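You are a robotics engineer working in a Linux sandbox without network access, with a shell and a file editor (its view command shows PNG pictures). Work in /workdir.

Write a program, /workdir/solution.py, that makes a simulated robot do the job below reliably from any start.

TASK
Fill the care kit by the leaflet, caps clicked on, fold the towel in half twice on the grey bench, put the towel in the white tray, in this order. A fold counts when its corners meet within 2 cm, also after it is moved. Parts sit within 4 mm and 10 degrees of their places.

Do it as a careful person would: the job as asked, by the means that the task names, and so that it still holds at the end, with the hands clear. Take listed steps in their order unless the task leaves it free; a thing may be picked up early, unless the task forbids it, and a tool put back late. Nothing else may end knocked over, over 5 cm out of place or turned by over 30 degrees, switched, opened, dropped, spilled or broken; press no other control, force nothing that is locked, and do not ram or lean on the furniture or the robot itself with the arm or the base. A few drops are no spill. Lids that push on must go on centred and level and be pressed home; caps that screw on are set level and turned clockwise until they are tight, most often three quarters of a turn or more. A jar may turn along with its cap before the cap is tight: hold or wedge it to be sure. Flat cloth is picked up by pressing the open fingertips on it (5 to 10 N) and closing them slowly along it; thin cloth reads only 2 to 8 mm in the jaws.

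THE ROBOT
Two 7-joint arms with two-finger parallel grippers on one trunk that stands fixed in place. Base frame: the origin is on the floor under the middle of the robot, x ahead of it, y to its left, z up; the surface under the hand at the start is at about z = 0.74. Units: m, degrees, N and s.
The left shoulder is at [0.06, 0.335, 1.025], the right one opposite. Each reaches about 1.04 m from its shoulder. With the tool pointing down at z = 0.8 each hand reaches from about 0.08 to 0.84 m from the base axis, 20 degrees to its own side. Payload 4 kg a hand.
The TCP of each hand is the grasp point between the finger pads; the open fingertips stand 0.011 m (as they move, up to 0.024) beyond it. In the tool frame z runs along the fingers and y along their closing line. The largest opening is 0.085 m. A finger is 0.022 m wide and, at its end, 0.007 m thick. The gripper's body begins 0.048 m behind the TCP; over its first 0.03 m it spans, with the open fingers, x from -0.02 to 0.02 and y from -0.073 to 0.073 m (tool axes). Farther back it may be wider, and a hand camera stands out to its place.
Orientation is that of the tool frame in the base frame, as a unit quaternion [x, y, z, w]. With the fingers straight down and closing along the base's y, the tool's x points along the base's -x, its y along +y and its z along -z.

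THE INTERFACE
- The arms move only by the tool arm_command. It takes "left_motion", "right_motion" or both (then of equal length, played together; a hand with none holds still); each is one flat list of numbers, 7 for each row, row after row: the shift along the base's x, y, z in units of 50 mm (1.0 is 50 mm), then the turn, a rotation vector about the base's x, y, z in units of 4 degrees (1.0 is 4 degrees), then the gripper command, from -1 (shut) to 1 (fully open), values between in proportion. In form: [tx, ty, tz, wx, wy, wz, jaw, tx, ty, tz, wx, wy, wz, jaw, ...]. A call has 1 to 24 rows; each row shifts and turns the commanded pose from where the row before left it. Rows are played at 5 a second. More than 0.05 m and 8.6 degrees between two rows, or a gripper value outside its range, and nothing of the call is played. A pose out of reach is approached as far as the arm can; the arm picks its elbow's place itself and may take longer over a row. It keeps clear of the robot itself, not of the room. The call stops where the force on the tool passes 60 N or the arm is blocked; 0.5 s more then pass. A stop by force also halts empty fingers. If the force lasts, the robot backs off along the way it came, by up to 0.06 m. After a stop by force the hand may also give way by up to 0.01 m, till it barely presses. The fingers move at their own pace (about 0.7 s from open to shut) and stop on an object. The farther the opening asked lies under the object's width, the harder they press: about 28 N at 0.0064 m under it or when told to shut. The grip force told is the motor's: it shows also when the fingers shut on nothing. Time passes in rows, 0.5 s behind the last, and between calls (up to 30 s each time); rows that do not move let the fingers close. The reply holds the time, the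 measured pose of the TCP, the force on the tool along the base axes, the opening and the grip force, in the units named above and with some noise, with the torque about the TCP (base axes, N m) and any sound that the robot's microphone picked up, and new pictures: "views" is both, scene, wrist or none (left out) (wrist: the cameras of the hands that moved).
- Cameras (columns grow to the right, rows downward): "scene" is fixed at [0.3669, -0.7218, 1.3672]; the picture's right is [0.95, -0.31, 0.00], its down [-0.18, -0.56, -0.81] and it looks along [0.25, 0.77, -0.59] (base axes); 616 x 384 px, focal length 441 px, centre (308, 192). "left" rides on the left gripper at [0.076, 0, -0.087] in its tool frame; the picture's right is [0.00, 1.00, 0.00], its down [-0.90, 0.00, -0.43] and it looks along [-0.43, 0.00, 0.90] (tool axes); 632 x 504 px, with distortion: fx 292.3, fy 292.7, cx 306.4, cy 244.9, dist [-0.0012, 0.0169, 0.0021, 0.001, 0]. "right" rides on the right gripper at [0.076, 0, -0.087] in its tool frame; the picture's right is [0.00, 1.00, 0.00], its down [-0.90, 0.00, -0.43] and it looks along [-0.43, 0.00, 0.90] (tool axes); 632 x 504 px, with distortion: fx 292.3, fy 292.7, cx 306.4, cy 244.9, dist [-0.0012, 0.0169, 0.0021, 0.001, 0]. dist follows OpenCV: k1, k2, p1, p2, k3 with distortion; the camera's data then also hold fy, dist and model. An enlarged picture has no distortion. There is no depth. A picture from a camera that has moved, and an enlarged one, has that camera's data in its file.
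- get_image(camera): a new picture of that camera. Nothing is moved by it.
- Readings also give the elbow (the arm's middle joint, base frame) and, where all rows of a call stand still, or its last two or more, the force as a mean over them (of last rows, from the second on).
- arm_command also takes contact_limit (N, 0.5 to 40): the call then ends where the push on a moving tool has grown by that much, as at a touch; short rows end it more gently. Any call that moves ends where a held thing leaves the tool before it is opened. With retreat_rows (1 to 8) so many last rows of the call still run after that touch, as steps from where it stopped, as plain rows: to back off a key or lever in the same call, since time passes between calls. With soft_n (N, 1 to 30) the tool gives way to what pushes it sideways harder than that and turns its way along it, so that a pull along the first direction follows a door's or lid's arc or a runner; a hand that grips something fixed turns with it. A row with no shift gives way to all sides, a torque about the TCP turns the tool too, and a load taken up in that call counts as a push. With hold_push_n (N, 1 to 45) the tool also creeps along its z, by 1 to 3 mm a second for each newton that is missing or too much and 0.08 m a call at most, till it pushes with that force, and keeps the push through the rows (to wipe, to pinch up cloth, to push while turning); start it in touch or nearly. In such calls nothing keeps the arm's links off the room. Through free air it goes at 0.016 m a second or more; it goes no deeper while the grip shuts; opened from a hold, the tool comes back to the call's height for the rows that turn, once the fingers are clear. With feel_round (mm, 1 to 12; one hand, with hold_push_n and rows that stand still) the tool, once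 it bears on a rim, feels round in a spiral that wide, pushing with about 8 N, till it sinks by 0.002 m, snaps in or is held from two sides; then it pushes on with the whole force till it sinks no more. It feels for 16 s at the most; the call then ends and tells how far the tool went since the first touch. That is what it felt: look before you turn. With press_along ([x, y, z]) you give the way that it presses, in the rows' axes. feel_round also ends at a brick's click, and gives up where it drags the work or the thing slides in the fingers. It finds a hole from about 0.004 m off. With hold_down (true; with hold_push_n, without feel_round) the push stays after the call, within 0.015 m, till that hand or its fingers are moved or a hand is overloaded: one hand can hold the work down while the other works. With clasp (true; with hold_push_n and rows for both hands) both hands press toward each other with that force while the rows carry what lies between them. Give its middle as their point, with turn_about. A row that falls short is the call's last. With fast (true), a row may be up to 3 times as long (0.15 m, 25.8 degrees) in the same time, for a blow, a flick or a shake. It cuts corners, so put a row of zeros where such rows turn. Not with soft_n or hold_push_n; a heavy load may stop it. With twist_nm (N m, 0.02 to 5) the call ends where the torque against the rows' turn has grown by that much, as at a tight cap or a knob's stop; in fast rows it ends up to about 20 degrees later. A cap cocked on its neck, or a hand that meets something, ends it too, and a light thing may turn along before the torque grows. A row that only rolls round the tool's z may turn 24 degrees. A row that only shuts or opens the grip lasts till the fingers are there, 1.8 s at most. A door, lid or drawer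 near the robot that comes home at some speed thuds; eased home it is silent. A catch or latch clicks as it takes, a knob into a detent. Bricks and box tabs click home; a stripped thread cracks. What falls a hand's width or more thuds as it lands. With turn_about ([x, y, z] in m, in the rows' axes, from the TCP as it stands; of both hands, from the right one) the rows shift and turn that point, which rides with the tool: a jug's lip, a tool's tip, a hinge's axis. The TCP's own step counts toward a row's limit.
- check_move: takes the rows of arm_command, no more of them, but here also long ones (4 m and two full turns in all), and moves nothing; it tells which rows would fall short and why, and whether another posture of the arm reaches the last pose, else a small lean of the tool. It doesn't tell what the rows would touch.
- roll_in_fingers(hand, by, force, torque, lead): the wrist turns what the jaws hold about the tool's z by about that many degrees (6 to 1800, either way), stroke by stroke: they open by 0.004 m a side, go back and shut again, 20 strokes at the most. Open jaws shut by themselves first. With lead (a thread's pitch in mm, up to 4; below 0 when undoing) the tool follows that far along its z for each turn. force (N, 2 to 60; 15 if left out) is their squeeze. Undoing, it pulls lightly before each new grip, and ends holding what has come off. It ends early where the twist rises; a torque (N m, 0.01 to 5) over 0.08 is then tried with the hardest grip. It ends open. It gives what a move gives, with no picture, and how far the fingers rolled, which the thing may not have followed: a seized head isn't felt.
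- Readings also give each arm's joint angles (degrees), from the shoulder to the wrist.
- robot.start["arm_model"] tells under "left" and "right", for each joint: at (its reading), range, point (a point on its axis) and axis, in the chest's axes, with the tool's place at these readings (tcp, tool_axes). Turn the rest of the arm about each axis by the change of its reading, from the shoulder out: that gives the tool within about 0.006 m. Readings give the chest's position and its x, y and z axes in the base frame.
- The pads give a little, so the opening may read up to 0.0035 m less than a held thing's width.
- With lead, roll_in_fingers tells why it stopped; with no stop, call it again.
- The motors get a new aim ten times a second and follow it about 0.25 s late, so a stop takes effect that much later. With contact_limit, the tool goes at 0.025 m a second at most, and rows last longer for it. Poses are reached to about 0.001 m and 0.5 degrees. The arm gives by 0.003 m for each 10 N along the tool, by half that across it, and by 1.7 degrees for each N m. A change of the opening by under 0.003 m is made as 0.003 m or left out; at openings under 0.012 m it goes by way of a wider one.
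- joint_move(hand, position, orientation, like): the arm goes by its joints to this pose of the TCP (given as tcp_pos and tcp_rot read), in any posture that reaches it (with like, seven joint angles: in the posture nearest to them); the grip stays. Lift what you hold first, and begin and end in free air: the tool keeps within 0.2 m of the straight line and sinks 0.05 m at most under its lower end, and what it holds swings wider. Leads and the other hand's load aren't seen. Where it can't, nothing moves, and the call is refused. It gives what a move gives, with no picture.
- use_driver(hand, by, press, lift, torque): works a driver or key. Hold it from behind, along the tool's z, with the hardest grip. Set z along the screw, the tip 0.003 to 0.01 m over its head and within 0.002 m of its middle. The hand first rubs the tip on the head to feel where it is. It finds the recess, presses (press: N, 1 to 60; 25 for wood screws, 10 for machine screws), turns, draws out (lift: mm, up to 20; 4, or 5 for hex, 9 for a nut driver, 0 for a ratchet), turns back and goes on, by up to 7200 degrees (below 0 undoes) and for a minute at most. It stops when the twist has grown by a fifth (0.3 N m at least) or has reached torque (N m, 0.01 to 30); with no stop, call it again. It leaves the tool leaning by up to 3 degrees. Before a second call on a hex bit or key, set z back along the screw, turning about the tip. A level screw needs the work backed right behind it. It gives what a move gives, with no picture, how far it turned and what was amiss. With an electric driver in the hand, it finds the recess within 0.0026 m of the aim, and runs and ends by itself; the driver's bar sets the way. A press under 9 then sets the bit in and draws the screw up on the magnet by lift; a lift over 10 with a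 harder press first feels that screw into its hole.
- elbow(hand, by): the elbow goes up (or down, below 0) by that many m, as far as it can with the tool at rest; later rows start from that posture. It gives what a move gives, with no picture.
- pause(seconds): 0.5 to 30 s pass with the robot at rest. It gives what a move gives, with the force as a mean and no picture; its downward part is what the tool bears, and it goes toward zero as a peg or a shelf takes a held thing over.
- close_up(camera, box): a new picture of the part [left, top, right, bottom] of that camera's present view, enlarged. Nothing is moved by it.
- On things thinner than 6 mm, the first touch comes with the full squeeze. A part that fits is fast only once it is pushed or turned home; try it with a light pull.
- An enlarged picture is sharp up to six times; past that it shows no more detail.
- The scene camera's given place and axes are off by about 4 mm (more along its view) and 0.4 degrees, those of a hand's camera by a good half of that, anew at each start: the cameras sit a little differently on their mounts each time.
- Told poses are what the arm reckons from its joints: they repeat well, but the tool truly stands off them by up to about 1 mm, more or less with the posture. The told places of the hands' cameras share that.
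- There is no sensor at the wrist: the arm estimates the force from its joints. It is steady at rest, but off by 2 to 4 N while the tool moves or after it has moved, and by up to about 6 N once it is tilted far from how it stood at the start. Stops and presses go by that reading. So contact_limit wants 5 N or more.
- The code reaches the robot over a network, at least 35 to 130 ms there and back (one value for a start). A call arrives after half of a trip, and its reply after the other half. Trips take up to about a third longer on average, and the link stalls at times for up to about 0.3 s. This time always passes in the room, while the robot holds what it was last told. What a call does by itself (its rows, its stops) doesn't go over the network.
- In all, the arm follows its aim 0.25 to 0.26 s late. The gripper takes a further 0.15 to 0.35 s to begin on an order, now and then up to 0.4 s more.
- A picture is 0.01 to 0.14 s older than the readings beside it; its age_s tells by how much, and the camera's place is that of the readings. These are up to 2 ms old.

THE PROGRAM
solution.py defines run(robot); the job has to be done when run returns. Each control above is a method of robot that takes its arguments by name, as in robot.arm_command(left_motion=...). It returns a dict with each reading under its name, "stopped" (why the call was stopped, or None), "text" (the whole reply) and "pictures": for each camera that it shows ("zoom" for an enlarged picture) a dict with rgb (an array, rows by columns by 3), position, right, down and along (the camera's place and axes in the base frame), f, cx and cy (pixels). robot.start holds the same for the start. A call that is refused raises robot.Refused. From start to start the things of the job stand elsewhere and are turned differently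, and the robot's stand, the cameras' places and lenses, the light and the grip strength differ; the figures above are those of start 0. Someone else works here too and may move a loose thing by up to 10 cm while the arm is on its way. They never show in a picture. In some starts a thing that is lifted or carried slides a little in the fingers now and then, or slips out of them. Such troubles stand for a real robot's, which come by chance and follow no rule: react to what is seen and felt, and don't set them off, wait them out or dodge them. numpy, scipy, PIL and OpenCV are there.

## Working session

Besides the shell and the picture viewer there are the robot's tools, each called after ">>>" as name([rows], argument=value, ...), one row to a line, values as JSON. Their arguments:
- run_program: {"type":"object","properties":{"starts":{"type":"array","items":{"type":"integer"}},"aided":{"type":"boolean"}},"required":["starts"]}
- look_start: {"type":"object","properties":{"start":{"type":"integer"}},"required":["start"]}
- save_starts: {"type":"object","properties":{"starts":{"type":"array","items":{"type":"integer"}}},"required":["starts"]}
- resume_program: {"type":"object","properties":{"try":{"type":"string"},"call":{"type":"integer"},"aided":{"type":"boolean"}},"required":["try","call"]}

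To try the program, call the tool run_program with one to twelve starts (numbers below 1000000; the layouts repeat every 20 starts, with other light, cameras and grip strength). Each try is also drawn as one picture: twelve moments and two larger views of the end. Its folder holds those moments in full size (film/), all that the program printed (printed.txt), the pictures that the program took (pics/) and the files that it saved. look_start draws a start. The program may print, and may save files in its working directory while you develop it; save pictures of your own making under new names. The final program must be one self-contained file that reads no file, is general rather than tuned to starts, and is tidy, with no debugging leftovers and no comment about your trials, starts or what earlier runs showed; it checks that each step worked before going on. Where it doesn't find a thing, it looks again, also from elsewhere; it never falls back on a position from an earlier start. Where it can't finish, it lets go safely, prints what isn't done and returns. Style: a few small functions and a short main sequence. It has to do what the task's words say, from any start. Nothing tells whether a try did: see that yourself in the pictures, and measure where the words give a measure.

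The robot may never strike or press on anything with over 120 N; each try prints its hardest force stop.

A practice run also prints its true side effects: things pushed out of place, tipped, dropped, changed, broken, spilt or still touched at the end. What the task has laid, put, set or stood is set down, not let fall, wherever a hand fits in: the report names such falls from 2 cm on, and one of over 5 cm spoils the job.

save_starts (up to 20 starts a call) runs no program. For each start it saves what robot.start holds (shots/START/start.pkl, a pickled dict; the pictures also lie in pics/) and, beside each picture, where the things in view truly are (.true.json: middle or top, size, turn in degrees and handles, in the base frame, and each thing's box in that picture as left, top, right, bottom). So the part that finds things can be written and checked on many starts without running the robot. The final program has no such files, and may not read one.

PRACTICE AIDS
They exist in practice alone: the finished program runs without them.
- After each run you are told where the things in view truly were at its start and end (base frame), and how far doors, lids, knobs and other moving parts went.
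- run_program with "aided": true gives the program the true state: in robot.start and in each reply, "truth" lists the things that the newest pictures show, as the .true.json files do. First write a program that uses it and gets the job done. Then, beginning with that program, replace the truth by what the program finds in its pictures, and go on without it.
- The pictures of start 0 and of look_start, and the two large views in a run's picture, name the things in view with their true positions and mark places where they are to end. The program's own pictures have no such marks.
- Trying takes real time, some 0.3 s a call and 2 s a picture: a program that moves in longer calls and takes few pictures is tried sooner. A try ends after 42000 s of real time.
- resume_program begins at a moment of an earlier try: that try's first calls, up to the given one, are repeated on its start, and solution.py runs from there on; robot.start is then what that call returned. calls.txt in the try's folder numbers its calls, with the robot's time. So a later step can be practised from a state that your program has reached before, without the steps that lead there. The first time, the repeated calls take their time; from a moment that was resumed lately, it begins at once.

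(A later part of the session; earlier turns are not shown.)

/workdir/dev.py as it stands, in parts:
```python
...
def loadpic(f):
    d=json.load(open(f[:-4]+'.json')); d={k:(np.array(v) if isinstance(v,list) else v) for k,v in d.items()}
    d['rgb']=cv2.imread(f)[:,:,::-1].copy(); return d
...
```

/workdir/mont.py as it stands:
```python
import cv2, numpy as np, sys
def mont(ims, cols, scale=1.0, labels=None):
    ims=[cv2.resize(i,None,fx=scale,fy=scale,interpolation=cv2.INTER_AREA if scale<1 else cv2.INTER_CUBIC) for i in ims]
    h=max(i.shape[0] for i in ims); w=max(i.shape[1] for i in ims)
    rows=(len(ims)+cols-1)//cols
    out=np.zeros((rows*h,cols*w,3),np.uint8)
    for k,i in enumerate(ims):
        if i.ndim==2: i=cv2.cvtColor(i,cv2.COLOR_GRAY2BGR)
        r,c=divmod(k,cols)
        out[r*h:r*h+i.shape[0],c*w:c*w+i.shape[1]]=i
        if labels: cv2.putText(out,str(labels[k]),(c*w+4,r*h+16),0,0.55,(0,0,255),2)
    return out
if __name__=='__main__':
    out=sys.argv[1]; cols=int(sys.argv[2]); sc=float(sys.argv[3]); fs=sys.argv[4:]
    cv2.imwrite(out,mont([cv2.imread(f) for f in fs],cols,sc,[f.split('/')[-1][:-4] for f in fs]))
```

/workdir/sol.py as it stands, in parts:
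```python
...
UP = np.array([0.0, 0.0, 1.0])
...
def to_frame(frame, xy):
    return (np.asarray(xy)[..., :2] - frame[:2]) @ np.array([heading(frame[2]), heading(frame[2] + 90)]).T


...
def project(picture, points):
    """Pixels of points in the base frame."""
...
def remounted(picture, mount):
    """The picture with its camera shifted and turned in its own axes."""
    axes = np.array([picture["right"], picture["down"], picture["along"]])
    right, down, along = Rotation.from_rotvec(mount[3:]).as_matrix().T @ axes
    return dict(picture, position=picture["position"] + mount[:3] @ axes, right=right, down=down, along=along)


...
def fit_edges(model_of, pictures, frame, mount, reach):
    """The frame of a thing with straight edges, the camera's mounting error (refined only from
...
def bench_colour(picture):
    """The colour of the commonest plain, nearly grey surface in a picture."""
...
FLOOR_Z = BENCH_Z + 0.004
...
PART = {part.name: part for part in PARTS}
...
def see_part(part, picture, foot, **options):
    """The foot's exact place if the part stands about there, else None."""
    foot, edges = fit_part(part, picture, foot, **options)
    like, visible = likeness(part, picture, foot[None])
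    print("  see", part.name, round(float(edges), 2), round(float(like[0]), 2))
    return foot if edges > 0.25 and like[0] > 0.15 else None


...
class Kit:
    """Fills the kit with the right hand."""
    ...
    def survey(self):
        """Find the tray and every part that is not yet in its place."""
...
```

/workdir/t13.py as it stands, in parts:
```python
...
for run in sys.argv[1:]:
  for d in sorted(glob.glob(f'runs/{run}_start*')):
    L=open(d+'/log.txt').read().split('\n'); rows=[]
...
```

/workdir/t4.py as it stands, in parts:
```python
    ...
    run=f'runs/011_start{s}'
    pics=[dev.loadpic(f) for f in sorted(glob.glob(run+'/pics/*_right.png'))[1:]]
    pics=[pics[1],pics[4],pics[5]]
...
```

```bash
cd /workdir && cat src/b_kit.py; sed -n 229,245p src/d_fold.py; cut -c1-220 runs/047_start61/log.txt | tail -40
```

```text
# ---------------------------------------------------------------- the kit

FLOOR_Z = BENCH_Z + 0.004
RIM_Z = BENCH_Z + 0.022
TRAY_HALF = np.array([0.100, 0.155])
FOAM_EDGE = 0.0422
INSIDE = TRAY_HALF - 0.0025
HOLE_Z = FLOOR_Z + 0.002
POCKET = np.array([0.0, (FOAM_EDGE - INSIDE[1]) / 2])
CLEAR_Z = FLOOR_Z + 0.108
HOVER_Z = CLEAR_Z + 0.025
JAW_PLAY = 0.014
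HUES = {"red": 2, "orange": 28, "yellow": 50, "green": 124, "blue": -141, "purple": -87}


class Part:
    """A round part. Its shape is a list of rings (height, radius, colour up to the next ring), in mm.
    It goes into the foam hole at hole, in the tray's frame, or onto the part named by onto."""

    def __init__(self, name, shape, grip, hole=None, onto=None, seat=0.0):
        self.name, self.onto = name, onto
        self.rings = np.array([ring[:2] for ring in shape]) / 1000
        self.colours = [ring[2] for ring in shape]
        self.mark = next(colour for colour in self.colours if colour in HUES)
        self.height = self.rings[-1, 0]
        self.grip, self.seat = grip / 1000, seat / 1000
        self.width = 2 * self.radius(self.grip)
        self.hole = None if hole is None else np.array(hole) / 1000

    def radius(self, above):
        """The largest radius from a height upward."""
        z, r = self.rings.T
        return max(np.interp(above, z, r), r[z >= above].max(initial=0.0)) if above < self.height else 0.0


def cap_shape(radius, height, colour):
    return [(0, radius, colour), (height - 1.3, radius, colour), (height, radius - 1.3, colour)]


PARTS = [
    Part("mist bottle", [(0, 15, "white"), (20, 15, "blue"), (46, 15, "white"), (50, 15, "white"), (55, 9.3, "white"),
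                         (63, 9, "white"), (64, 6, "white"), (74, 5.6, "white")], 27, hole=(-64, 124.2)),
    Part("blower", [(0, 17.5, "black"), (20, 17.5, "black"), (30, 20.7, "black"), (40, 21, "black"), (50, 18.5, "black"),
                    (58, 12.5, "black"), (63, 6, "red"), (92, 2, "red")], 30, hole=(0, 123.7)),
    Part("dropper", [(0, 11.5, "white"), (20, 11.5, "green"), (38, 11.5, "white"), (40, 11.5, "white"), (44, 6.5, "white"),
                     (50, 6.3, "white"), (53, 3.2, "white"), (60, 1.7, "white")], 22, hole=(64, 123.8)),
    Part("swab tube", [(0, 13, "yellow"), (24, 13, "yellow"), (52, 13, "white"), (62, 13, "white")], 32, hole=(64, 70.3)),
    Part("brush", [(0, 10, "purple"), (34, 10, "purple"), (36, 7.7, "white"), (42.5, 7.5, "white"), (43, 5.7, "black"),
                   (51, 6.4, "black"), (58, 4.2, "black")], 21, hole=(0, 68.3)),
    Part("grease pot", [(0, 16, "white"), (16, 16, "orange"), (25, 16, "white"), (27, 16, "white"), (28, 13.5, "white"),
                        (34, 13.3, "white")], 19, hole=(-64, 70.4)),
    Part("purple cap", cap_shape(10, 26, "purple"), 8, onto="brush", seat=36),
    Part("orange lid", cap_shape(16.5, 11, "orange"), 2.5, onto="grease pot", seat=28),
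    Part("green cap", cap_shape(9, 20, "green"), 5, onto="dropper", seat=44),
    Part("blue cap", cap_shape(12, 24, "blue"), 7, onto="mist bottle", seat=54),
]
PART = {part.name: part for part in PARTS}


def foam_template(yaw, cell):
    """The foam with its holes and a margin round it, as a plan."""
    middle = (FOAM_EDGE + INSIDE[1]) / 2
    xy = to_frame(np.array([0.0, 0.0, yaw]), Plan((0, 0), 0.13, cell, 0.0).points)
    beyond = (np.abs(xy) - [INSIDE[0], INSIDE[1] - middle]).max(axis=-1)
    image = np.where(beyond < 0, 1.0, -1.0) * (beyond < 0.018)
    for part in PARTS:
        if part.hole is not None:
            image[np.linalg.norm(xy - part.hole + [0.0, middle], axis=-1) < part.rings[0, 1]] = 0.0
    return image.astype(np.float32), middle


def tray_edges(tray, camera):
    """The steps from dark to light at the rim and the foam."""
    xs, ys = np.linspace(-0.085, 0.085, 30), np.linspace(-0.14, 0.14, 50)
    foam_z = FLOOR_Z if to_frame(tray, camera)[1] < FOAM_EDGE else RIM_Z
    return ([(side * INSIDE[0], y, RIM_Z, side, 0) for side in (-1, 1) for y in ys]
            + [(x, side * INSIDE[1], RIM_Z, 0, side) for side in (-1, 1) for x in xs]
            + [(x, FOAM_EDGE, foam_z, 0, -1) for x in xs])


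def find_tray(picture):
    """The tray's (x, y, yaw) from its foam and rim, or None."""
    plan = Plan((0.55, -0.2), 0.7, 0.004, RIM_Z)
    rgb = balanced(picture, blur=1.5)
    foam = (np.abs(np.log(rgb[..., 2] / rgb[..., 0]) - 0.17) < 0.13) & (np.abs(rgb[..., 1] - 0.48) < 0.27)
    foam = plan.draw(picture, foam.astype(np.float32) - 0.4) * in_view(picture, project(picture, plan.points))
    guesses = []
    for yaw in range(0, 180, 4):
        template, middle = foam_template(yaw, plan.cell)
        fit = cv2.matchTemplate(foam, template / np.abs(template).sum(), cv2.TM_CCORR)
        index = np.array(np.unravel_index(fit.argmax(), fit.shape)) + len(template) // 2
        guesses += [(fit.max(), (*plan.place(index) - middle * heading(y + 90), y)) for y in (yaw, yaw + 180)]
    fits = [fit_edges(tray_edges, [picture], np.array(tray), np.zeros(6), 0.012) for _, tray in sorted(guesses)[-4:]]
    tray, _, share = max(fits, key=lambda fit: fit[2])
    return tray if share > 0.6 else None


def colour_maps(picture):
    """For each colour's name, how much each pixel looks like it, from 0 to 1."""
    rgb = np.log(balanced(picture, blur=0.6))
    warm, lime = rgb[..., 0] - rgb[..., 1:].mean(axis=-1), 0.866 * (rgb[..., 1] - rgb[..., 2])
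    hue = np.degrees(np.arctan2(lime, warm))
    vivid = np.clip((np.hypot(warm, lime) - 0.15) / 0.1, 0, 1)
    dark = np.clip((-0.75 - rgb.max(axis=-1)) / 0.3, 0, 1)
    maps = {name: vivid * np.exp(-(wrap(hue - own) / 18) ** 4) for name, own in HUES.items()}
    return dict(maps, black=dark, white=(1 - vivid) * (1 - dark))


def likeness(part, picture, feet):
    """For each foot place, how well the part's colours fit there (up to 1), and whether it is in view."""
    if "maps" not in picture:
        picture["maps"] = colour_maps(picture)
    maps = picture["maps"]
    sight = picture["position"] - feet - part.height / 2 * UP
    sight /= np.linalg.norm(sight, axis=1, keepdims=True)
    facing = np.arctan2(sight[:, 1], sight[:, 0])[:, None]

    def seen(colour, z, r, angles):
        turn = facing + np.radians(angles)
        points = feet[:, None] + np.stack([r * np.cos(turn), r * np.sin(turn), np.full(turn.shape, z)], axis=-1)
        return sample(maps[colour], project(picture, points)).mean(axis=1)

    sums = {colour: np.zeros((2, len(feet))) for colour in part.colours}
    rings = np.vstack([part.rings, [part.height, 0.0]])
    for colour, low, high in zip(part.colours, rings, rings[1:]):
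        area = np.maximum((high - low)[0] * np.linalg.norm(sight[:, :2], axis=1) - (high - low)[1] * sight[:, 2], 0.0)
        for share in (0.25, 0.75):
            sums[colour] += [area * seen(colour, *(low + share * (high - low)), [-50, -20, 20, 50]), area]
    score = np.prod([(0.1 + 0.9 * total / (area + 1e-5)) ** (0.5 if colour == "white" else 1)
                     for colour, (total, area) in sums.items()], axis=0)
    z = part.rings[part.colours.index(part.mark), 0]
    around = seen(part.mark, z, part.radius(z) + 0.005, [-90, -45, 0, 45, 90]) * 0.7
    around += seen(part.mark, part.height, part.radius(z) + 0.005, [-135, 135, 180]) * 0.3
    return score * (1 - around), in_view(picture, project(picture, feet + part.height / 2 * UP))


def edge_field(image, soft):
    """Edges as vectors of doubled direction, so that their polarity does not count."""
    image = cv2.GaussianBlur(image.astype(np.float32), (0, 0), 1.5)
    gy, gx = np.gradient(image, axis=(0, 1))
    field = np.stack([(gx * gx - gy * gy).sum(axis=-1), (2 * gx * gy).sum(axis=-1)], axis=-1)
    size = np.sqrt(np.linalg.norm(field, axis=-1, keepdims=True))
    return field / (size * (size + soft) + 1e-9)


def fit_part(part, picture, foot, axes=((1, 0, 0), (0, 1, 0)), reach=0.006):
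    """The foot's place, shifted along two axes till the part's outline lies on the picture's edges,
    and how strong those edges are (up to 1)."""
    turn = np.radians(np.arange(0, 360, 7.5))
    hidden = RIM_Z - HOLE_Z if foot[2] == HOLE_Z else 0.0
    rings = np.array([at_height(r * np.stack([np.cos(turn), np.sin(turn)], axis=1), max(z, hidden)) for z, r in part.rings])
    middle = part.height * 0.6 * UP
    pixel = np.linalg.norm(foot + middle - picture["position"]) / picture["f"] / 3
    for margin in (int(reach / pixel), 5):
        circles = project(picture, foot + rings)
        corner = np.floor(circles.min(axis=(0, 1))) - 4
        size = np.minimum(3 * (np.ceil(circles.max(axis=(0, 1))) + 4 - corner), 900).astype(int)
        drawing = np.zeros((size[1], size[0], 8), np.float32)
        for k, colour in enumerate(part.colours):
            hull = cv2.convexHull(np.round(((circles[k:k + 2].reshape(-1, 2) - corner) * 3 - 0.5) * 16).astype(np.int32))
            drawing[cv2.fillConvexPoly(np.zeros(size[::-1], np.uint8), hull, 1, shift=4) > 0] = np.eye(8)[part.colours.index(colour)]
        template = edge_field(drawing, 1.0)
        grid = (np.moveaxis(np.indices(size + 2 * margin), 0, -1).transpose(1, 0, 2) - margin + 0.5) / 3 + corner
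        fit = cv2.matchTemplate(edge_field(sample(np.sqrt(picture["rgb"].astype(np.float32)), grid), 0.25), template, cv2.TM_CCORR)
        peak = np.array(np.unravel_index(fit.argmax(), fit.shape))
        near = np.linalg.norm(np.moveaxis(np.indices(fit.shape), 0, -1) - peak, axis=-1) < 4
        shift = (np.array(ndimage.center_of_mass(near * np.maximum(fit - 0.85 * fit.max(), 1e-9)))[::-1] - margin) / 3
        slopes = (project(picture, foot + middle + 0.001 * np.array(axes)) - project(picture, foot + middle)) / 0.001
        foot = foot + np.linalg.solve(slopes.T, shift) @ np.array(axes)
    return foot, fit.max() / np.linalg.norm(template, axis=-1).sum()


def find_part(part, pictures, tray, others):
    """Where the part stands in or round the tray, clear of the other parts' feet, or None."""
    feet = Plan(tray[:2], 0.29, 0.003, BENCH_Z).points.reshape(-1, 3)
    within = to_frame(tray, feet)
    feet[:, 2] = np.select([(np.abs(within) > TRAY_HALF).any(axis=1), within[:, 1] < FOAM_EDGE], [BENCH_Z, FLOOR_Z], RIM_Z)
    if part.hole is not None:
        feet[np.linalg.norm(within - part.hole, axis=1) < 0.004, 2] = HOLE_Z
    for foot in others:
        feet = feet[np.linalg.norm(feet[:, :2] - foot[:2], axis=1) > part.width / 2 + 0.008]
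    scores, seen = np.transpose([np.hstack([likeness(part, picture, some) for some in np.array_split(feet, 3)])
                                 for picture in pictures], (1, 0, 2))
    score = (scores * seen).sum(axis=0) / np.maximum(seen.sum(axis=0), (len(pictures) + 1) / 2)
    found = []
    for _ in range(3):
        k = score.argmax()
        fits = [fit_part(part, picture, feet[k]) for picture, visible in zip(pictures, seen[:, k]) if visible]
        if fits:
            foot, edges = max(fits, key=lambda fit: fit[1])
            found.append((score[k] * edges ** 2, foot))
        score[np.linalg.norm(feet - feet[k], axis=1) < 0.015] = 0.0
    worth, foot = max(found, key=lambda f: f[0], default=(0.0, None))
    print("  found", part.name, [round(float(f[0]), 3) for f in found])
    return foot if worth > 0.03 else None


def see_part(part, picture, foot, **options):
    """The foot's exact place if the part stands about there, else None."""
    foot, edges = fit_part(part, picture, foot, **options)
    like, visible = likeness(part, picture, foot[None])
    print("  see", part.name, round(float(edges), 2), round(float(like[0]), 2))
    return foot if edges > 0.25 and like[0] > 0.15 else None


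def grip_pose(part, foot, yaw, tilt):
    """The pose that grips a standing part, with the hand tilted toward its camera by tilt degrees."""
    p = pose(foot, yaw, tilt * heading(yaw), part.width + JAW_PLAY)
    low_corner = 0.011 * abs(np.sin(np.radians(tilt)))
    return changed(p, (part.grip + low_corner) * UP - finger_length(part.width) * rotation(p).apply(UP))


def hand_gaps(xy, grip, opening, posts):
    """For each box of a hand turned as in grip: how far above the fingertips it begins, and its level
    distance to each post (x, y, top, radius) when the fingertips stand at xy."""
    half, axes = opening / 2, np.array([-heading(grip[3]), heading(grip[3] + 90)])
    slope = np.sin(np.radians(-grip[4:6] @ axes[0]))
    d = (posts[:, :2] - xy[..., None, :2]) @ axes.T
    for rise, out, *size in ((0.0, 0.0, 0.011, half + 0.008), (0.022, 0.0, 0.014, half + 0.018), (0.036, 0.0, 0.02, half + 0.031),
                             (0.06, 0.0, 0.02, 0.068), (0.078, 0.0, 0.05, 0.068), (0.078, 0.06, 0.05, 0.068)):
        beyond = np.abs(d - [out + (rise + 0.01) * slope, 0.0]) - size
        yield rise - out * slope - (size[0] - 0.011) * abs(slope), np.linalg.norm(np.maximum(beyond, 0.0), axis=-1) - posts[:, 3]


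def low_route(part, hand, grip, source, target, posts):
    """Places for a held part's foot that lead from over source, where the hand's pose is grip,
    to over target as low as the posts allow."""
    plan = Plan((source + target) / 2, np.linalg.norm(source - target) / 2 + 0.03, 0.005, source[2])
    reach = np.linalg.norm(plan.points[..., None, :2] - posts[:, :2], axis=-1) - posts[:, 3] - part.radius(0.0)
    needed = np.max([np.where(gap < 0.009, posts[:, 2] - rise - part.grip, RIM_Z).max(axis=-1, initial=RIM_Z)
                     for rise, gap in [(-part.grip, reach), *hand_gaps(plan.points, grip, part.width, posts)]], axis=0) + 0.006
    length = stretch(hand, grip, at_height(plan.points, needed) - source)
    awkward = (length < ARM_FOLDED) | (length > ARM_REACH)
    corners = plan.points[::2, ::2].reshape(-1, 3)[:, :2]
    heights, costs = [], 0.0
    for end in (source, target):
        cells = tuple(np.moveaxis(np.round(plan.index(np.linspace(end[:2], corners, 50))).astype(int), -1, 0))
        heights.append(needed[cells].max(axis=0))
        costs += (np.linalg.norm(corners - end[:2], axis=1) + 0.02) * (heights[-1] - FLOOR_Z) + awkward[cells].sum(axis=0)
    k = np.argmin(costs)
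    return [at_height(xy, z[k]) for xy, z in zip((source, corners[k], corners[k], target), np.repeat(heights, 2, axis=0))]


class Kit:
    """Fills the kit with the right hand."""

    def __init__(self, arms):
        self.arms, self.hand = arms, "right"
        self.tray = None
        self.loose = {}
        self.placed = {}
        self.grip, self.offset = None, np.zeros(3)

    def go(self, *poses, **options):
        return self.arms.go(self.hand, *[within_reach(self.hand, p) for p in poses], **options)

    def look(self, *poses, **options):
        """Move, and return the hand's picture from there."""
        self.go(*poses, rest=1, views="wrist", **options)
        return self.arms.seen(self.hand)

    def rise(self, z):
        here = self.arms.pose[self.hand]
        if here[2] < z - 0.01:
            self.go(changed(here, z=min(here[2] + 0.04, z)), changed(here, z=z), step=0.03)

    def views_round(self, tray, distance):
        """Pictures of a place from three sides, then of both ends of the tray from low down."""
        hand, opening = self.hand, self.arms.pose[self.hand][6]
        yaws = easy_yaw(hand, tray) + np.array([-95, 0, 95])
        if self.arms.pose[hand][3] > yaws[1]:
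            yaws = yaws[::-1]
        poses = [view_pose(hand, at_height(from_frame(tray, [0.0, y]), RIM_Z), distance, yaw, lean, 16, opening)
                 for yaw, y, lean in zip(yaws, (0.0, -0.04, 0.0), (-10, -4, -10))]
        poses += [pose(at_height(from_frame(tray, [0.0, y]), HOVER_Z + distance - 0.3), yaw, opening=opening)
                  for yaw, y in ((yaws[2], -0.1), (yaws[2], 0.1), (yaws[1], 0.1))]
        self.rise(CLEAR_Z + 0.1)
        for p in poses:
            self.look(p, step=0.05)
            yield self.arms.reply["pictures"][hand]

    def survey_tray(self):
        """Find the tray, and measure it and the camera's mounting in pictures from all round it."""
        pictures = list(self.arms.reply.get("pictures", {}).values())[::-1]
        searches = [np.array([x, y, 0.0]) for x, y in ((0.5, -0.3), (0.45, 0.0), (0.45, -0.55))]
        for _ in range(6):
            found = next((tray for tray in map(find_tray, pictures) if tray is not None), None)
            guess = self.tray if found is None else found
            if guess is None and not searches:
                break
            pictures = list(self.views_round(searches.pop(0), 0.42) if guess is None else self.views_round(guess, 0.32))
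            self.tray = None
            if guess is not None:
                tray, mount, share = fit_edges(tray_edges, pictures, guess, self.arms.mount[self.hand], 0.012)
                print("survey", tray.round(4).tolist(), (mount * 1000).round(1), round(share, 2))
                if share > 0.7:
                    self.tray, self.arms.mount[self.hand] = tray, mount
                    return [remounted(picture, mount) for picture in pictures[:3]]
        raise Failed("the tray was not found")

    def survey(self):
        """Find the tray and every part that is not yet in its place."""
        pictures = self.survey_tray()
        self.loose = {}
        for part in sorted(PARTS, key=lambda p: (p.name != "orange lid", p.onto is not None)):
            if part.name not in self.placed:
                foot = find_part(part, pictures, self.tray, self.feet().values())
                if foot is not None:
                    self.loose[part.name] = foot

    def feet(self):
        return dict(self.loose, **{name: at_height(from_frame(self.tray, p), p[2]) for name, p in self.placed.items()})

    def place_of(self, part):
        if part.onto:
            return self.feet()[part.onto] + part.seat * UP
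        return at_height(from_frame(self.tray, part.hole), HOLE_Z)

    def follow_tray(self, picture):
        """Measure the tray anew. False if it is no longer where it was."""
        tray, _, share = fit_edges(tray_edges, [picture], self.tray, np.zeros(6), 0.005)
        print("  tray", ((tray - self.tray) * [1000, 1000, 1]).round(1), round(share, 2))
        if share > 0.5:
            self.tray = tray
        return share > 0.5

    def posts(self, *without):
        """The parts as upright posts: x, y, top and radius."""
        return np.array([(*foot[:2], foot[2] + z, PART[name].radius(z - 0.005))
                         for name, foot in self.feet().items() if name not in without
                         for z in np.arange(PART[name].height, 0.0, -0.005)]).reshape(-1, 4)

    def choose_grip(self, part, source, target):
        """The yaw and tilt that reach both places and keep the hand clearest of the walls and the other parts."""
        wall = [(x, y) for x in np.linspace(-1, 1, 41) for y in (-1, 1, FOAM_EDGE / INSIDE[1])]
        wall += [(x, y) for x in (-1, 1) for y in np.linspace(-1, 1, 61)]
        posts = np.vstack([self.posts(part.name, part.onto), [(*xy, RIM_Z - 0.003, 0.0) for xy in from_frame(self.tray, wall * INSIDE)]])
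        way = np.linspace(0.0, target - source, 6)
        way = np.vstack([way, way + 0.08 * UP])
        choices = []
        for yaw in easy_yaw(self.hand, source) + np.arange(-120, 121, 4.0):
            for tilt in sorted(range(-21, 22, 3), key=abs):
                grip = grip_pose(part, source, yaw, tilt)
                length = stretch(self.hand, grip, way)
                strain = max(ARM_FOLDED + 0.006 - length.min(), length.max() + 0.004 - ARM_REACH, 0.0)
                if strain == 0.0:
                    break
            gap = min(gap[posts[:, 2] > foot[2] + part.grip + rise - 0.003].min(initial=0.012)
                      for foot in (source, target) for rise, gap in hand_gaps(foot, grip, grip[6], posts))
            choices.append((gap - 10 * strain - 3e-4 * abs(tilt) - 1e-5 * abs(yaw - self.arms.pose[self.hand][3]), yaw, tilt))
        print("  grip", np.round(max(choices), 4).tolist())
        return max(choices)[1:]

    def holds(self, part):
        return abs(self.arms.width(self.hand) - part.width) < 0.004

    def holding(self, foot):
        """The pose that has the held part's foot at a place."""
        return np.r_[foot - rotation(self.grip).apply(self.offset), self.grip[3:]]

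    def pick(self, part):
        """Look at the part from above and again between the fingers, then grip it. Returns its place."""
        foot = self.loose[part.name]
        turn = self.choose_grip(part, foot, self.place_of(part))
        self.rise(HOVER_Z)
        foot = see_part(part, self.look(changed(grip_pose(part, foot, *turn), z=HOVER_Z), step=0.05), foot)
        if foot is None:
            return None
        grip = grip_pose(part, foot, *turn)
        self.go(changed(grip, 0.05 * UP), step=0.03)
        picture = self.look(grip, step=0.01, contact_limit=10)
        foot = None if self.arms.reply["stopped"] else see_part(part, picture, foot, reach=0.004)
        if foot is None:
            return None
        self.grip = changed(grip, opening=part.width - 0.007)
        self.go(self.grip)
        self.offset = rotation(grip).inv().apply(foot - self.arms.position(self.hand)) * [1, 0, 1]
        return foot if self.holds(part) else None

    def carry(self, part, source, target):
        """Take the held part from over one place to over another. Returns the picture from there."""
        route = low_route(part, self.hand, self.holding(source), source, target, self.posts(part.name))
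        print("  route", [round(float(p[2] - FLOOR_Z), 3) for p in route[1:3]])
        return self.look(*map(self.holding, route), step=0.02)

    def aim(self, part, picture):
        """Where the held part's foot has to go, by the picture from just over its place; None if
        the part is askew in the fingers or the place is not there."""
        turn = rotation(self.arms.pose[self.hand])
        held = self.arms.position(self.hand) + turn.apply(self.offset)
        seen = see_part(part, picture, held, axes=(turn.apply([0, 1, 0]), UP), reach=0.01)
        if seen is None or not self.follow_tray(picture):
            return None
        target = self.place_of(part)
        if part.onto:
            base = see_part(PART[part.onto], picture, self.feet()[part.onto], reach=0.003)
            target = target if base is None else base + part.seat * UP
        print("  aim", (turn.inv().apply([seen - held, target - self.place_of(part)]) * 1000).round(1).tolist())
        self.note(part, target - seen)
        return target - (seen - held) * [1, 1, seen[2] < held[2] - 0.003]

    def note(self, part, shift):
        pass

    def lower(self, goal, force, step=0.004):
        """Go down to a touch. Returns how far above the goal that was."""
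        self.go(changed(goal, -0.006 * UP), step=step, contact_limit=force)
        return self.arms.position(self.hand)[2] - goal[2]

    def snapped(self):
        return "snap" in self.arms.reply["text"]

    def put(self, part, target):
        """Lower the held part into its hole or onto its neck. Returns whether it went home."""
        goal = self.holding(target)
        self.go(changed(goal, z=self.arms.pose[self.hand][2]))
        above = self.lower(goal, 7)
        print("  above", round(above, 4))
        if above > 0.006:
            self.go(self.arms.pose[self.hand], rest=2, hold_push_n=8, feel_round=4, press_along=[0.0, 0.0, -1.0])
            self.arms.sync(self.hand)
            print("  felt")
        if part.onto and not self.snapped():
            self.lower(changed(self.arms.pose[self.hand], z=goal[2] - 0.008), 15, 0.002)
        return self.snapped() or not part.onto

    def release(self, part):
        """Let go and go up. Returns the picture from there."""
        self.go(changed(self.arms.pose[self.hand], opening=part.width + JAW_PLAY))
        here = self.arms.pose[self.hand]
        return self.look(changed(here, 0.04 * UP), changed(here, z=HOVER_Z), step=0.03)

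    def press(self, part):
        """Press a cap home with the shut fingertips. Returns whether it clicked."""
        top = within_reach(self.hand, pose(self.place_of(part) + (part.height + finger_length(0.0)) * UP, self.grip[3], opening=0.0))
        top[:2] -= finger_length(0.0) * rotation(top).apply(UP)[:2]
        self.go(changed(top, z=HOVER_Z), rest=1)
        self.go(changed(top, 0.015 * UP), step=0.02)
        for force in (30, 40):
            self.lower(changed(top, -0.025 * UP), force, 0.003)
            if self.snapped():
                break
        clicked = self.snapped()
        self.rise(HOVER_Z)
        return clicked

    def fit(self, part):
        """One try at bringing a part to its place, checked by eye."""
        source = self.pick(part)
        if source is None:
            self.release(part)
            return False
        picture = self.carry(part, source, self.place_of(part))
        target = self.aim(part, picture) if self.holds(part) else None
        if target is None:
            if self.holds(part):
                self.carry(part, self.place_of(part), source)
                self.lower(self.holding(source), 7)
            self.release(part)
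            return False
        del self.loose[part.name]
        home = self.put(part, target)
        picture = self.release(part)
        self.follow_tray(picture)
        foot = see_part(part, picture, self.place_of(part))
        if foot is None or np.linalg.norm(foot - self.place_of(part)) > 0.004 or not (home or self.press(part)):
            return False
        self.placed[part.name] = np.r_[to_frame(self.tray, foot), foot[2]]
        return True

    def fill(self):
        self.survey()
        for part in PARTS:
            for _ in range(4):
                print(part.name)
                if part.name in self.loose and self.fit(part):
                    break
                self.survey()
            else:
                raise Failed(f"the {part.name} is not in its place")
    def smooth(self, hand, corner, floor):
        """Stroke the folded towel's corners flat, from the inside outward."""
        yaw = corner.angle - 45 + 180 * round((self.arms.pose[hand][3] - corner.angle + 45) / 180)
        start, end = [within_reach(hand, touch_pose(corner.point(d, d), floor + 4 * PLY + 0.001, yaw, (0.0, 0.0), 0.0)) for d in (0.03, 0.004)]
        self.arms.go(hand, changed(start, 0.05 * UP), step=0.05)
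        self.arms.go(hand, changed(start, 0.02 * UP), start, end, changed(end, 0.02 * UP), step=0.01)
        self.arms.go(hand, changed(end, 0.1 * UP, opening=OPEN), rest=1, views="wrist")
        self.note("smoothed")

    def take_left(self, x):
        """The left hand, held nearly flat, gets a finger under what sticks out over the left edge, and shuts on it."""
        arms = self.arms

        def under(out, up, tilt=FLAT):
            return face_pose("left", np.array([x, self.left + out]), up, 0.0, 0.055, tilt)

        arms.go("left", under(0.05, 0.09, 40), under(0.06, 0.03), under(0.045, -0.022), step=0.04)
  true tilt 1
  true tilt 1
  true tilt 0
  true tilt 0
  true tilt 1
FAILED the grease pot is not in its place
```

```bash
cd /workdir && ls runs/047_start61/pics | grep png | tail -45 | tr '\n' ' '; cut -c1-150 runs/047_start61/calls.txt | tail -42; cat dev.py
```

```text
008_right.png 009_right.png 012_right.png 015_right.png 020_right.png 021_right.png 024_right.png 026_right.png 031_right.png 033_right.png 035_right.png 038_right.png 044_right.png 045_right.png 047_right.png 050_right.png 055_right.png 056_right.png 059_right.png 061_right.png 066_right.png 069_right.png 070_right.png 072_right.png 073_right.png 074_right.png 076_right.png 079_right.png 080_right.png 082_right.png 083_right.png 084_right.png 085_right.png 088_right.png 090_right.png 091_right.png 092_right.png 094_right.png 095_right.png 098_right.png 099_right.png 100_right.png 102_right.png 103_right.png 104_right.png 38 84.8 s arm_command
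39 85.9 s arm_command
40 88.0 s arm_command
41 89.2 s arm_command
42 90.8 s arm_command
43 92.5 s arm_command
44 93.7 s arm_command
45 96.5 s arm_command
46 98.0 s arm_command
47 101.0 s arm_command
48 102.1 s arm_command
49 104.2 s arm_command
50 105.6 s arm_command
51 107.2 s arm_command
52 109.1 s arm_command
53 111.0 s arm_command
54 114.4 s arm_command
55 117.8 s arm_command
56 119.2 s arm_command
57 120.9 s arm_command
58 124.1 s arm_command
59 128.2 s arm_command
60 131.6 s arm_command
61 135.0 s arm_command
62 138.3 s arm_command
63 139.7 s arm_command
64 141.3 s arm_command
65 144.5 s arm_command
66 148.7 s arm_command
67 152.1 s arm_command
68 155.5 s arm_command
69 158.9 s arm_command
70 160.2 s arm_command
71 161.8 s arm_command
72 165.0 s arm_command
73 169.1 s arm_command
74 172.4 s arm_command
75 175.8 s arm_command
76 179.2 s arm_command
77 180.9 s arm_command
78 182.7 s arm_command
79 185.8 s arm_command
import time, json, glob, os, sys, numpy as np, cv2
T0=time.time()
LOG=open('log.txt','a') if 'runs/' in os.getcwd() else sys.stdout
def log(*a):
    print(*a,file=LOG,flush=True)
def truth(r,name,key='centre'):
    for x in r.get('truth') or []:
        if x['name']==name and key in x: return x
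def note(self,tag):
    r=self.arms.reply; t=truth(r,'towel')
    log(f"{tag:10s} t{r['t']:.1f} real{time.time()-T0:.0f} stop={str(r['stopped'])[:40]}",*[f"|{h[0]} {np.round(r[h+'_tcp_pos'],3).tolist()} F{r[h+'_force']} w{r[h+'_gripper_width']*1000:.1f}" for h in('left','right')])
    if t: log('     ',(np.array(t['own_corners'])*1000-[0,0,740]).round().astype(int).tolist(),t['lies_open'],t['top_z'])
def loadpic(f):
    d=json.load(open(f[:-4]+'.json')); d={k:(np.array(v) if isinstance(v,list) else v) for k,v in d.items()}
    d['rgb']=cv2.imread(f)[:,:,::-1].copy(); return d
def start_no():
    return int(os.getcwd().split('start')[-1])
BENCH={0:(.748,-.236),1:(.648,-.286),2:(.698,-.336),3:(.748,-.336),4:(.698,-.286),5:(.598,-.336),6:(.748,-.186),7:(.798,-.386),8:(.598,-.336),9:(.748,-.236),10:(.598,-.386),11:(.598,-.386),12:(.598,-.336),13:(.698,-.336),14:(.698,-.286),15:(.648,-.336),16:(.748,-.336),17:(.748,-.236),18:(.648,-.186),19:(.648,-.286)}
def install(sol):
    sol.print=log
    if hasattr(sol,'Towel'): sol.Towel.note=note
    if hasattr(sol,'Kit'): sol.Kit.note=kitnote
    play=sol.Arms.play
    def p(self,paths,**o):
        why=play(self,paths,**o)
        if why and 'as was asked' not in why:
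            log('!!',why,{h:np.round(v[-1],3).tolist() for h,v in paths.items()}); (lambda *a: None)('!!',[l for l in self.reply['text'].split('\n') if not any(k in l for k in('chest','torque','elbow:','grip','tcp_rot'))])
        return why
    sol.Arms.play=p
def watch(robot,arms):
    """log every call with a sound, and things that moved while not held (aided only)"""
    TR={t['name']:t for t in robot.start.get('truth') or [] if 'centre' in t}; HELD={}
    cmd=robot.arm_command; JL=open('joints.jsonl','a')
    def arm_command(**k):
        r=cmd(**k)
        JL.write(json.dumps({'t':r['t'],'stop':r['stopped'],'opt':{a:b for a,b in k.items() if 'motion' not in a},'rows':max(len(v) for a,v in k.items() if 'motion' in a)//7,**{h:{'p':r[h+'_tcp_pos'],'q':r[h+'_tcp_rot'],'j':r[h+'_joint angles'],'e':r[h+'_elbow'],'f':r[h+'_force'],'w':r[h+'_gripper_width']} for h in('left','right') if h+'_motion' in k},'text':r['text'].split('\n')[:2]})+'\n'); JL.flush()
        snd=[l for l in r['text'].split('\n') if 'heard' in l]
        if snd: log('   ',snd,r['t'])
        for t in r.get('truth') or []:
            if 'centre' not in t or t['name']=='towel': continue
            old=TR.get(t['name']); TR[t['name']]=t; n=t['name']
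            rel=np.subtract(t['centre'],r['right_tcp_pos'])
            if np.linalg.norm(rel[:2])<0.012 and r['right_grip_force']>8: TR[n]=None
            elif old and np.linalg.norm(np.subtract(old['centre'],t['centre']))>0.003: log('  MOVED',n,old['centre'],t['centre'],old['yaw'],t['yaw'],t['tilt'],'t',r['t'],'tcp',r['right_tcp_pos'])
        return r
    robot.arm_command=arm_command

def kitnote(self,part,shift):
    import kd,sol
    r=self.arms.reply; a=truth(r,kd.NAMES[part.name])
    if not a: return
    if part.onto: b=np.array(truth(r,kd.NAMES[part.onto])['centre'][:2])
    else: return log('  true tilt',a['tilt'])
    R=sol.rotation(self.arms.pose['right']).inv()
    log('  aimerr',(R.apply(sol.at_height(shift[:2]-(b-a['centre'][:2]),0.))*1000).round(1)[:2].tolist(),a['tilt'])

PICS={}
def count_pics(robot):
    """keep the newest truth, so that pictures can be paired with it"""
    for name in('arm_command','get_image','close_up'):
        def wrap(f):
            def g(**k):
                r=f(**k)
                if r.get('pictures'): PICS.update(r['pictures']); PICS['truth']=truth(r,'towel') or PICS.get('truth')
                return r
            return g
        setattr(robot,name,wrap(getattr(robot,name)))
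def snap(arms,tag,hand,corner,out):
    import pickle
    n=len(glob.glob('snap_*.pkl'))
    pickle.dump(dict(tag=tag,hand=hand,corner=corner,out=out,wide=PICS[hand],zoom=PICS['zoom'],truth=truth(arms.reply,'towel')),open(f'snap_{n:02d}.pkl','wb'))
```

```bash
cd /workdir && cat > k9.py <<'E'
from sol import *
from dev import loadpic
from mont import mont
ims=[];lab=[]
for n in (69,70,72,73,74,76,79,80):
    p=loadpic(f'runs/047_start61/pics/{n:03d}_right.png'); im=p['rgb'][:,:,::-1].copy()
    foot=np.array([0.537,-0.43,FLOOR_Z]); u,v=project(p,foot+0.02*UP); cv2.circle(im,(int(u),int(v)),30,(0,0,255),1)
    print(n,see_part(PART['grease pot'],p,foot), bench_colour(p))
    ims.append(im); lab.append(str(n))
cv2.imwrite('viz/a.png',mont(ims,4,0.7,lab))
E
python3 k9.py
```

```text
  see grease pot 0.45 0.87
69 [ 0.54033864 -0.43284344  0.744     ] [134.6221  135.87125 128.35458]
  see grease pot 0.34 0.15
70 None [146.67311 147.94788 139.97122]
  see grease pot 0.34 0.1
72 None [156.5324  157.41376 149.96829]
  see grease pot 0.34 0.9
73 [ 0.53341024 -0.42736574  0.744     ] [145.62004 146.71774 139.50354]
  see grease pot 0.03 0.03
74 None [143.9875  144.24876 136.82211]
  see grease pot 0.4 0.73
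76 [ 0.53423734 -0.43616238  0.744     ] [156.99997 157.07106 149.99948]
  see grease pot 0.46 0.88
79 [ 0.54038173 -0.43295672  0.744     ] [158.75742 160.18771 151.46046]
  see grease pot 0.33 0.2
80 [ 0.53546508 -0.43190269  0.744     ] [139.1351  140.27989 132.71576]
```

View /workdir/viz/a.png

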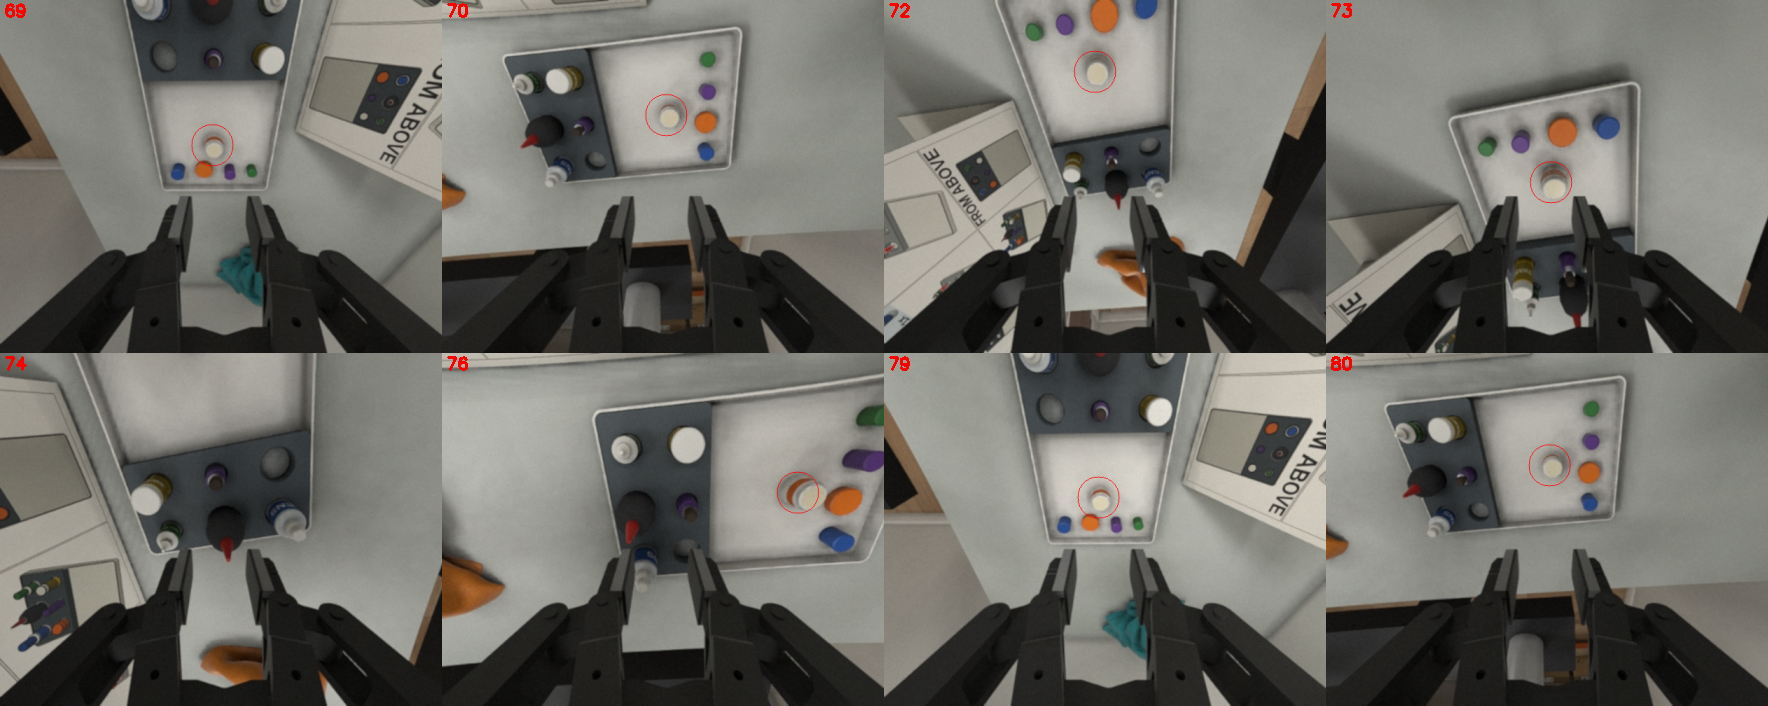

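```bash
cd /workdir && cp -r src old_src9
cat > k10.py <<'E'
"""offline check of the first survey: k10.py RUN.. ; error of each part against the truth"""
import sys,glob,os,json,pickle,sol,kd
from sol import *
from dev import loadpic
sol.print=lambda *a:W.append(a) if a[0].startswith('  found') else None
def one(d):
    global W; W=[]
    s=int(d.split('start')[-1]); fs=sorted(glob.glob(d+'/pics/*_right.png'))[1:7]
    pics=[loadpic(f) for f in fs]; tray=next(t for t in map(find_tray,pics) if t is not None)
    tray,mount,share=fit_edges(tray_edges,pics,tray,np.zeros(6),0.012)
    class A: pass
    k=Kit(A()); k.tray=tray; k.survey_tray=lambda:[remounted(p,mount) for p in pics[:N]]; k.survey()
    rel={n:(to_frame(tray,f)*1000).round().astype(int).tolist() for n,f in k.loose.items()}
    T={'mist bottle':(60,4),'blower':(-54,3),'dropper':(-60,-57),'swab tube':(7,4),'brush':(60,-58),'grease pot':(0,-58),'purple cap':(27,-114),'orange lid':(-20,-114),'green cap':(67,-114),'blue cap':(-67,-114)}
    bad=[n for n in T if n not in rel or np.linalg.norm(np.subtract(rel[n],T[n]))>6]
    return s,round(share,2),bad,' '.join(f"{w[1].split()[-1][:3]}{w[2][0]:.2f}/{max(w[2][1:],default=0):.2f}" for w in W).replace('0.','.')
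N=int(sys.argv[1])
from multiprocessing import Pool
with Pool(2) as P:
    for r in P.imap(one,[d for run in sys.argv[2:] for d in sorted(glob.glob(f'runs/{run}_start*'))]): print(*r)
E
time python3 k10.py 3 047
```

```text
60 0.98 [] lid.44/.07 bot.31/.04 blo.48/.01 dro.04/.12 tub.35/.02 bru.16/.00 pot.11/.00 cap.40/.05 cap.40/.11 cap.43/.03
61 0.95 ['grease pot'] lid.44/.05 bot.02/.17 blo.41/.01 dro.04/.12 tub.28/.01 bru.07/.00 pot.00/.00 cap.42/.07 cap.42/.06 cap.38/.21
62 0.97 [] lid.48/.14 bot.31/.04 blo.49/.00 dro.03/.12 tub.39/.01 bru.13/.00 pot.00/.08 cap.49/.09 cap.46/.04 cap.46/.05
63 0.97 [] lid.43/.07 bot.17/.02 blo.41/.00 dro.14/.03 tub.25/.02 bru.09/.00 pot.00/.08 cap.41/.10 cap.41/.11 cap.37/.03
65 0.94 [] lid.50/.05 bot.35/.04 blo.53/.01 dro.23/.04 tub.38/.02 bru.14/.00 pot.13/.00 cap.48/.05 cap.44/.07 cap.46/.03
66 0.96 [] lid.49/.07 bot.04/.23 blo.49/.02 dro.22/.04 tub.31/.01 bru.13/.00 pot.13/.01 cap.48/.14 cap.49/.15 cap.48/.04
68 0.97 [] lid.51/.09 bot.29/.02 blo.49/.00 dro.14/.05 tub.33/.01 bru.11/.00 pot.11/.00 cap.46/.07 cap.46/.10 cap.47/.04
70 0.56 ['mist bottle', 'blower', 'dropper', 'swab tube', 'brush', 'grease pot', 'purple cap', 'orange lid', 'green cap', 'blue cap'] lid.02/.24 bot.21/.01 blo.43/.01 dro.06/.11 tub.30/.03 bru.07/.00 pot.10/.01 cap.43/.07 cap.44/.04 cap.00/.01
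71 0.97 [] lid.46/.09 bot.33/.04 blo.53/.01 dro.03/.14 tub.38/.01 bru.19/.01 pot.10/.00 cap.43/.03 cap.44/.12 cap.43/.17
73 0.96 [] lid.44/.05 bot.23/.03 blo.54/.01 dro.03/.19 tub.25/.00 bru.13/.00 pot.16/.00 cap.43/.03 cap.45/.04 cap.39/.04
79 0.97 [] lid.47/.05 bot.20/.04 blo.47/.01 dro.05/.18 tub.28/.02 bru.12/.00 pot.10/.00 cap.48/.03 cap.47/.13 cap.44/.03
87 0.95 [] lid.50/.05 bot.27/.05 blo.50/.01 dro.04/.14 tub.37/.02 bru.10/.00 pot.13/.01 cap.44/.03 cap.44/.01 cap.45/.11
real	0m38.100s
user	1m13.399s
sys	0m0.316s
```

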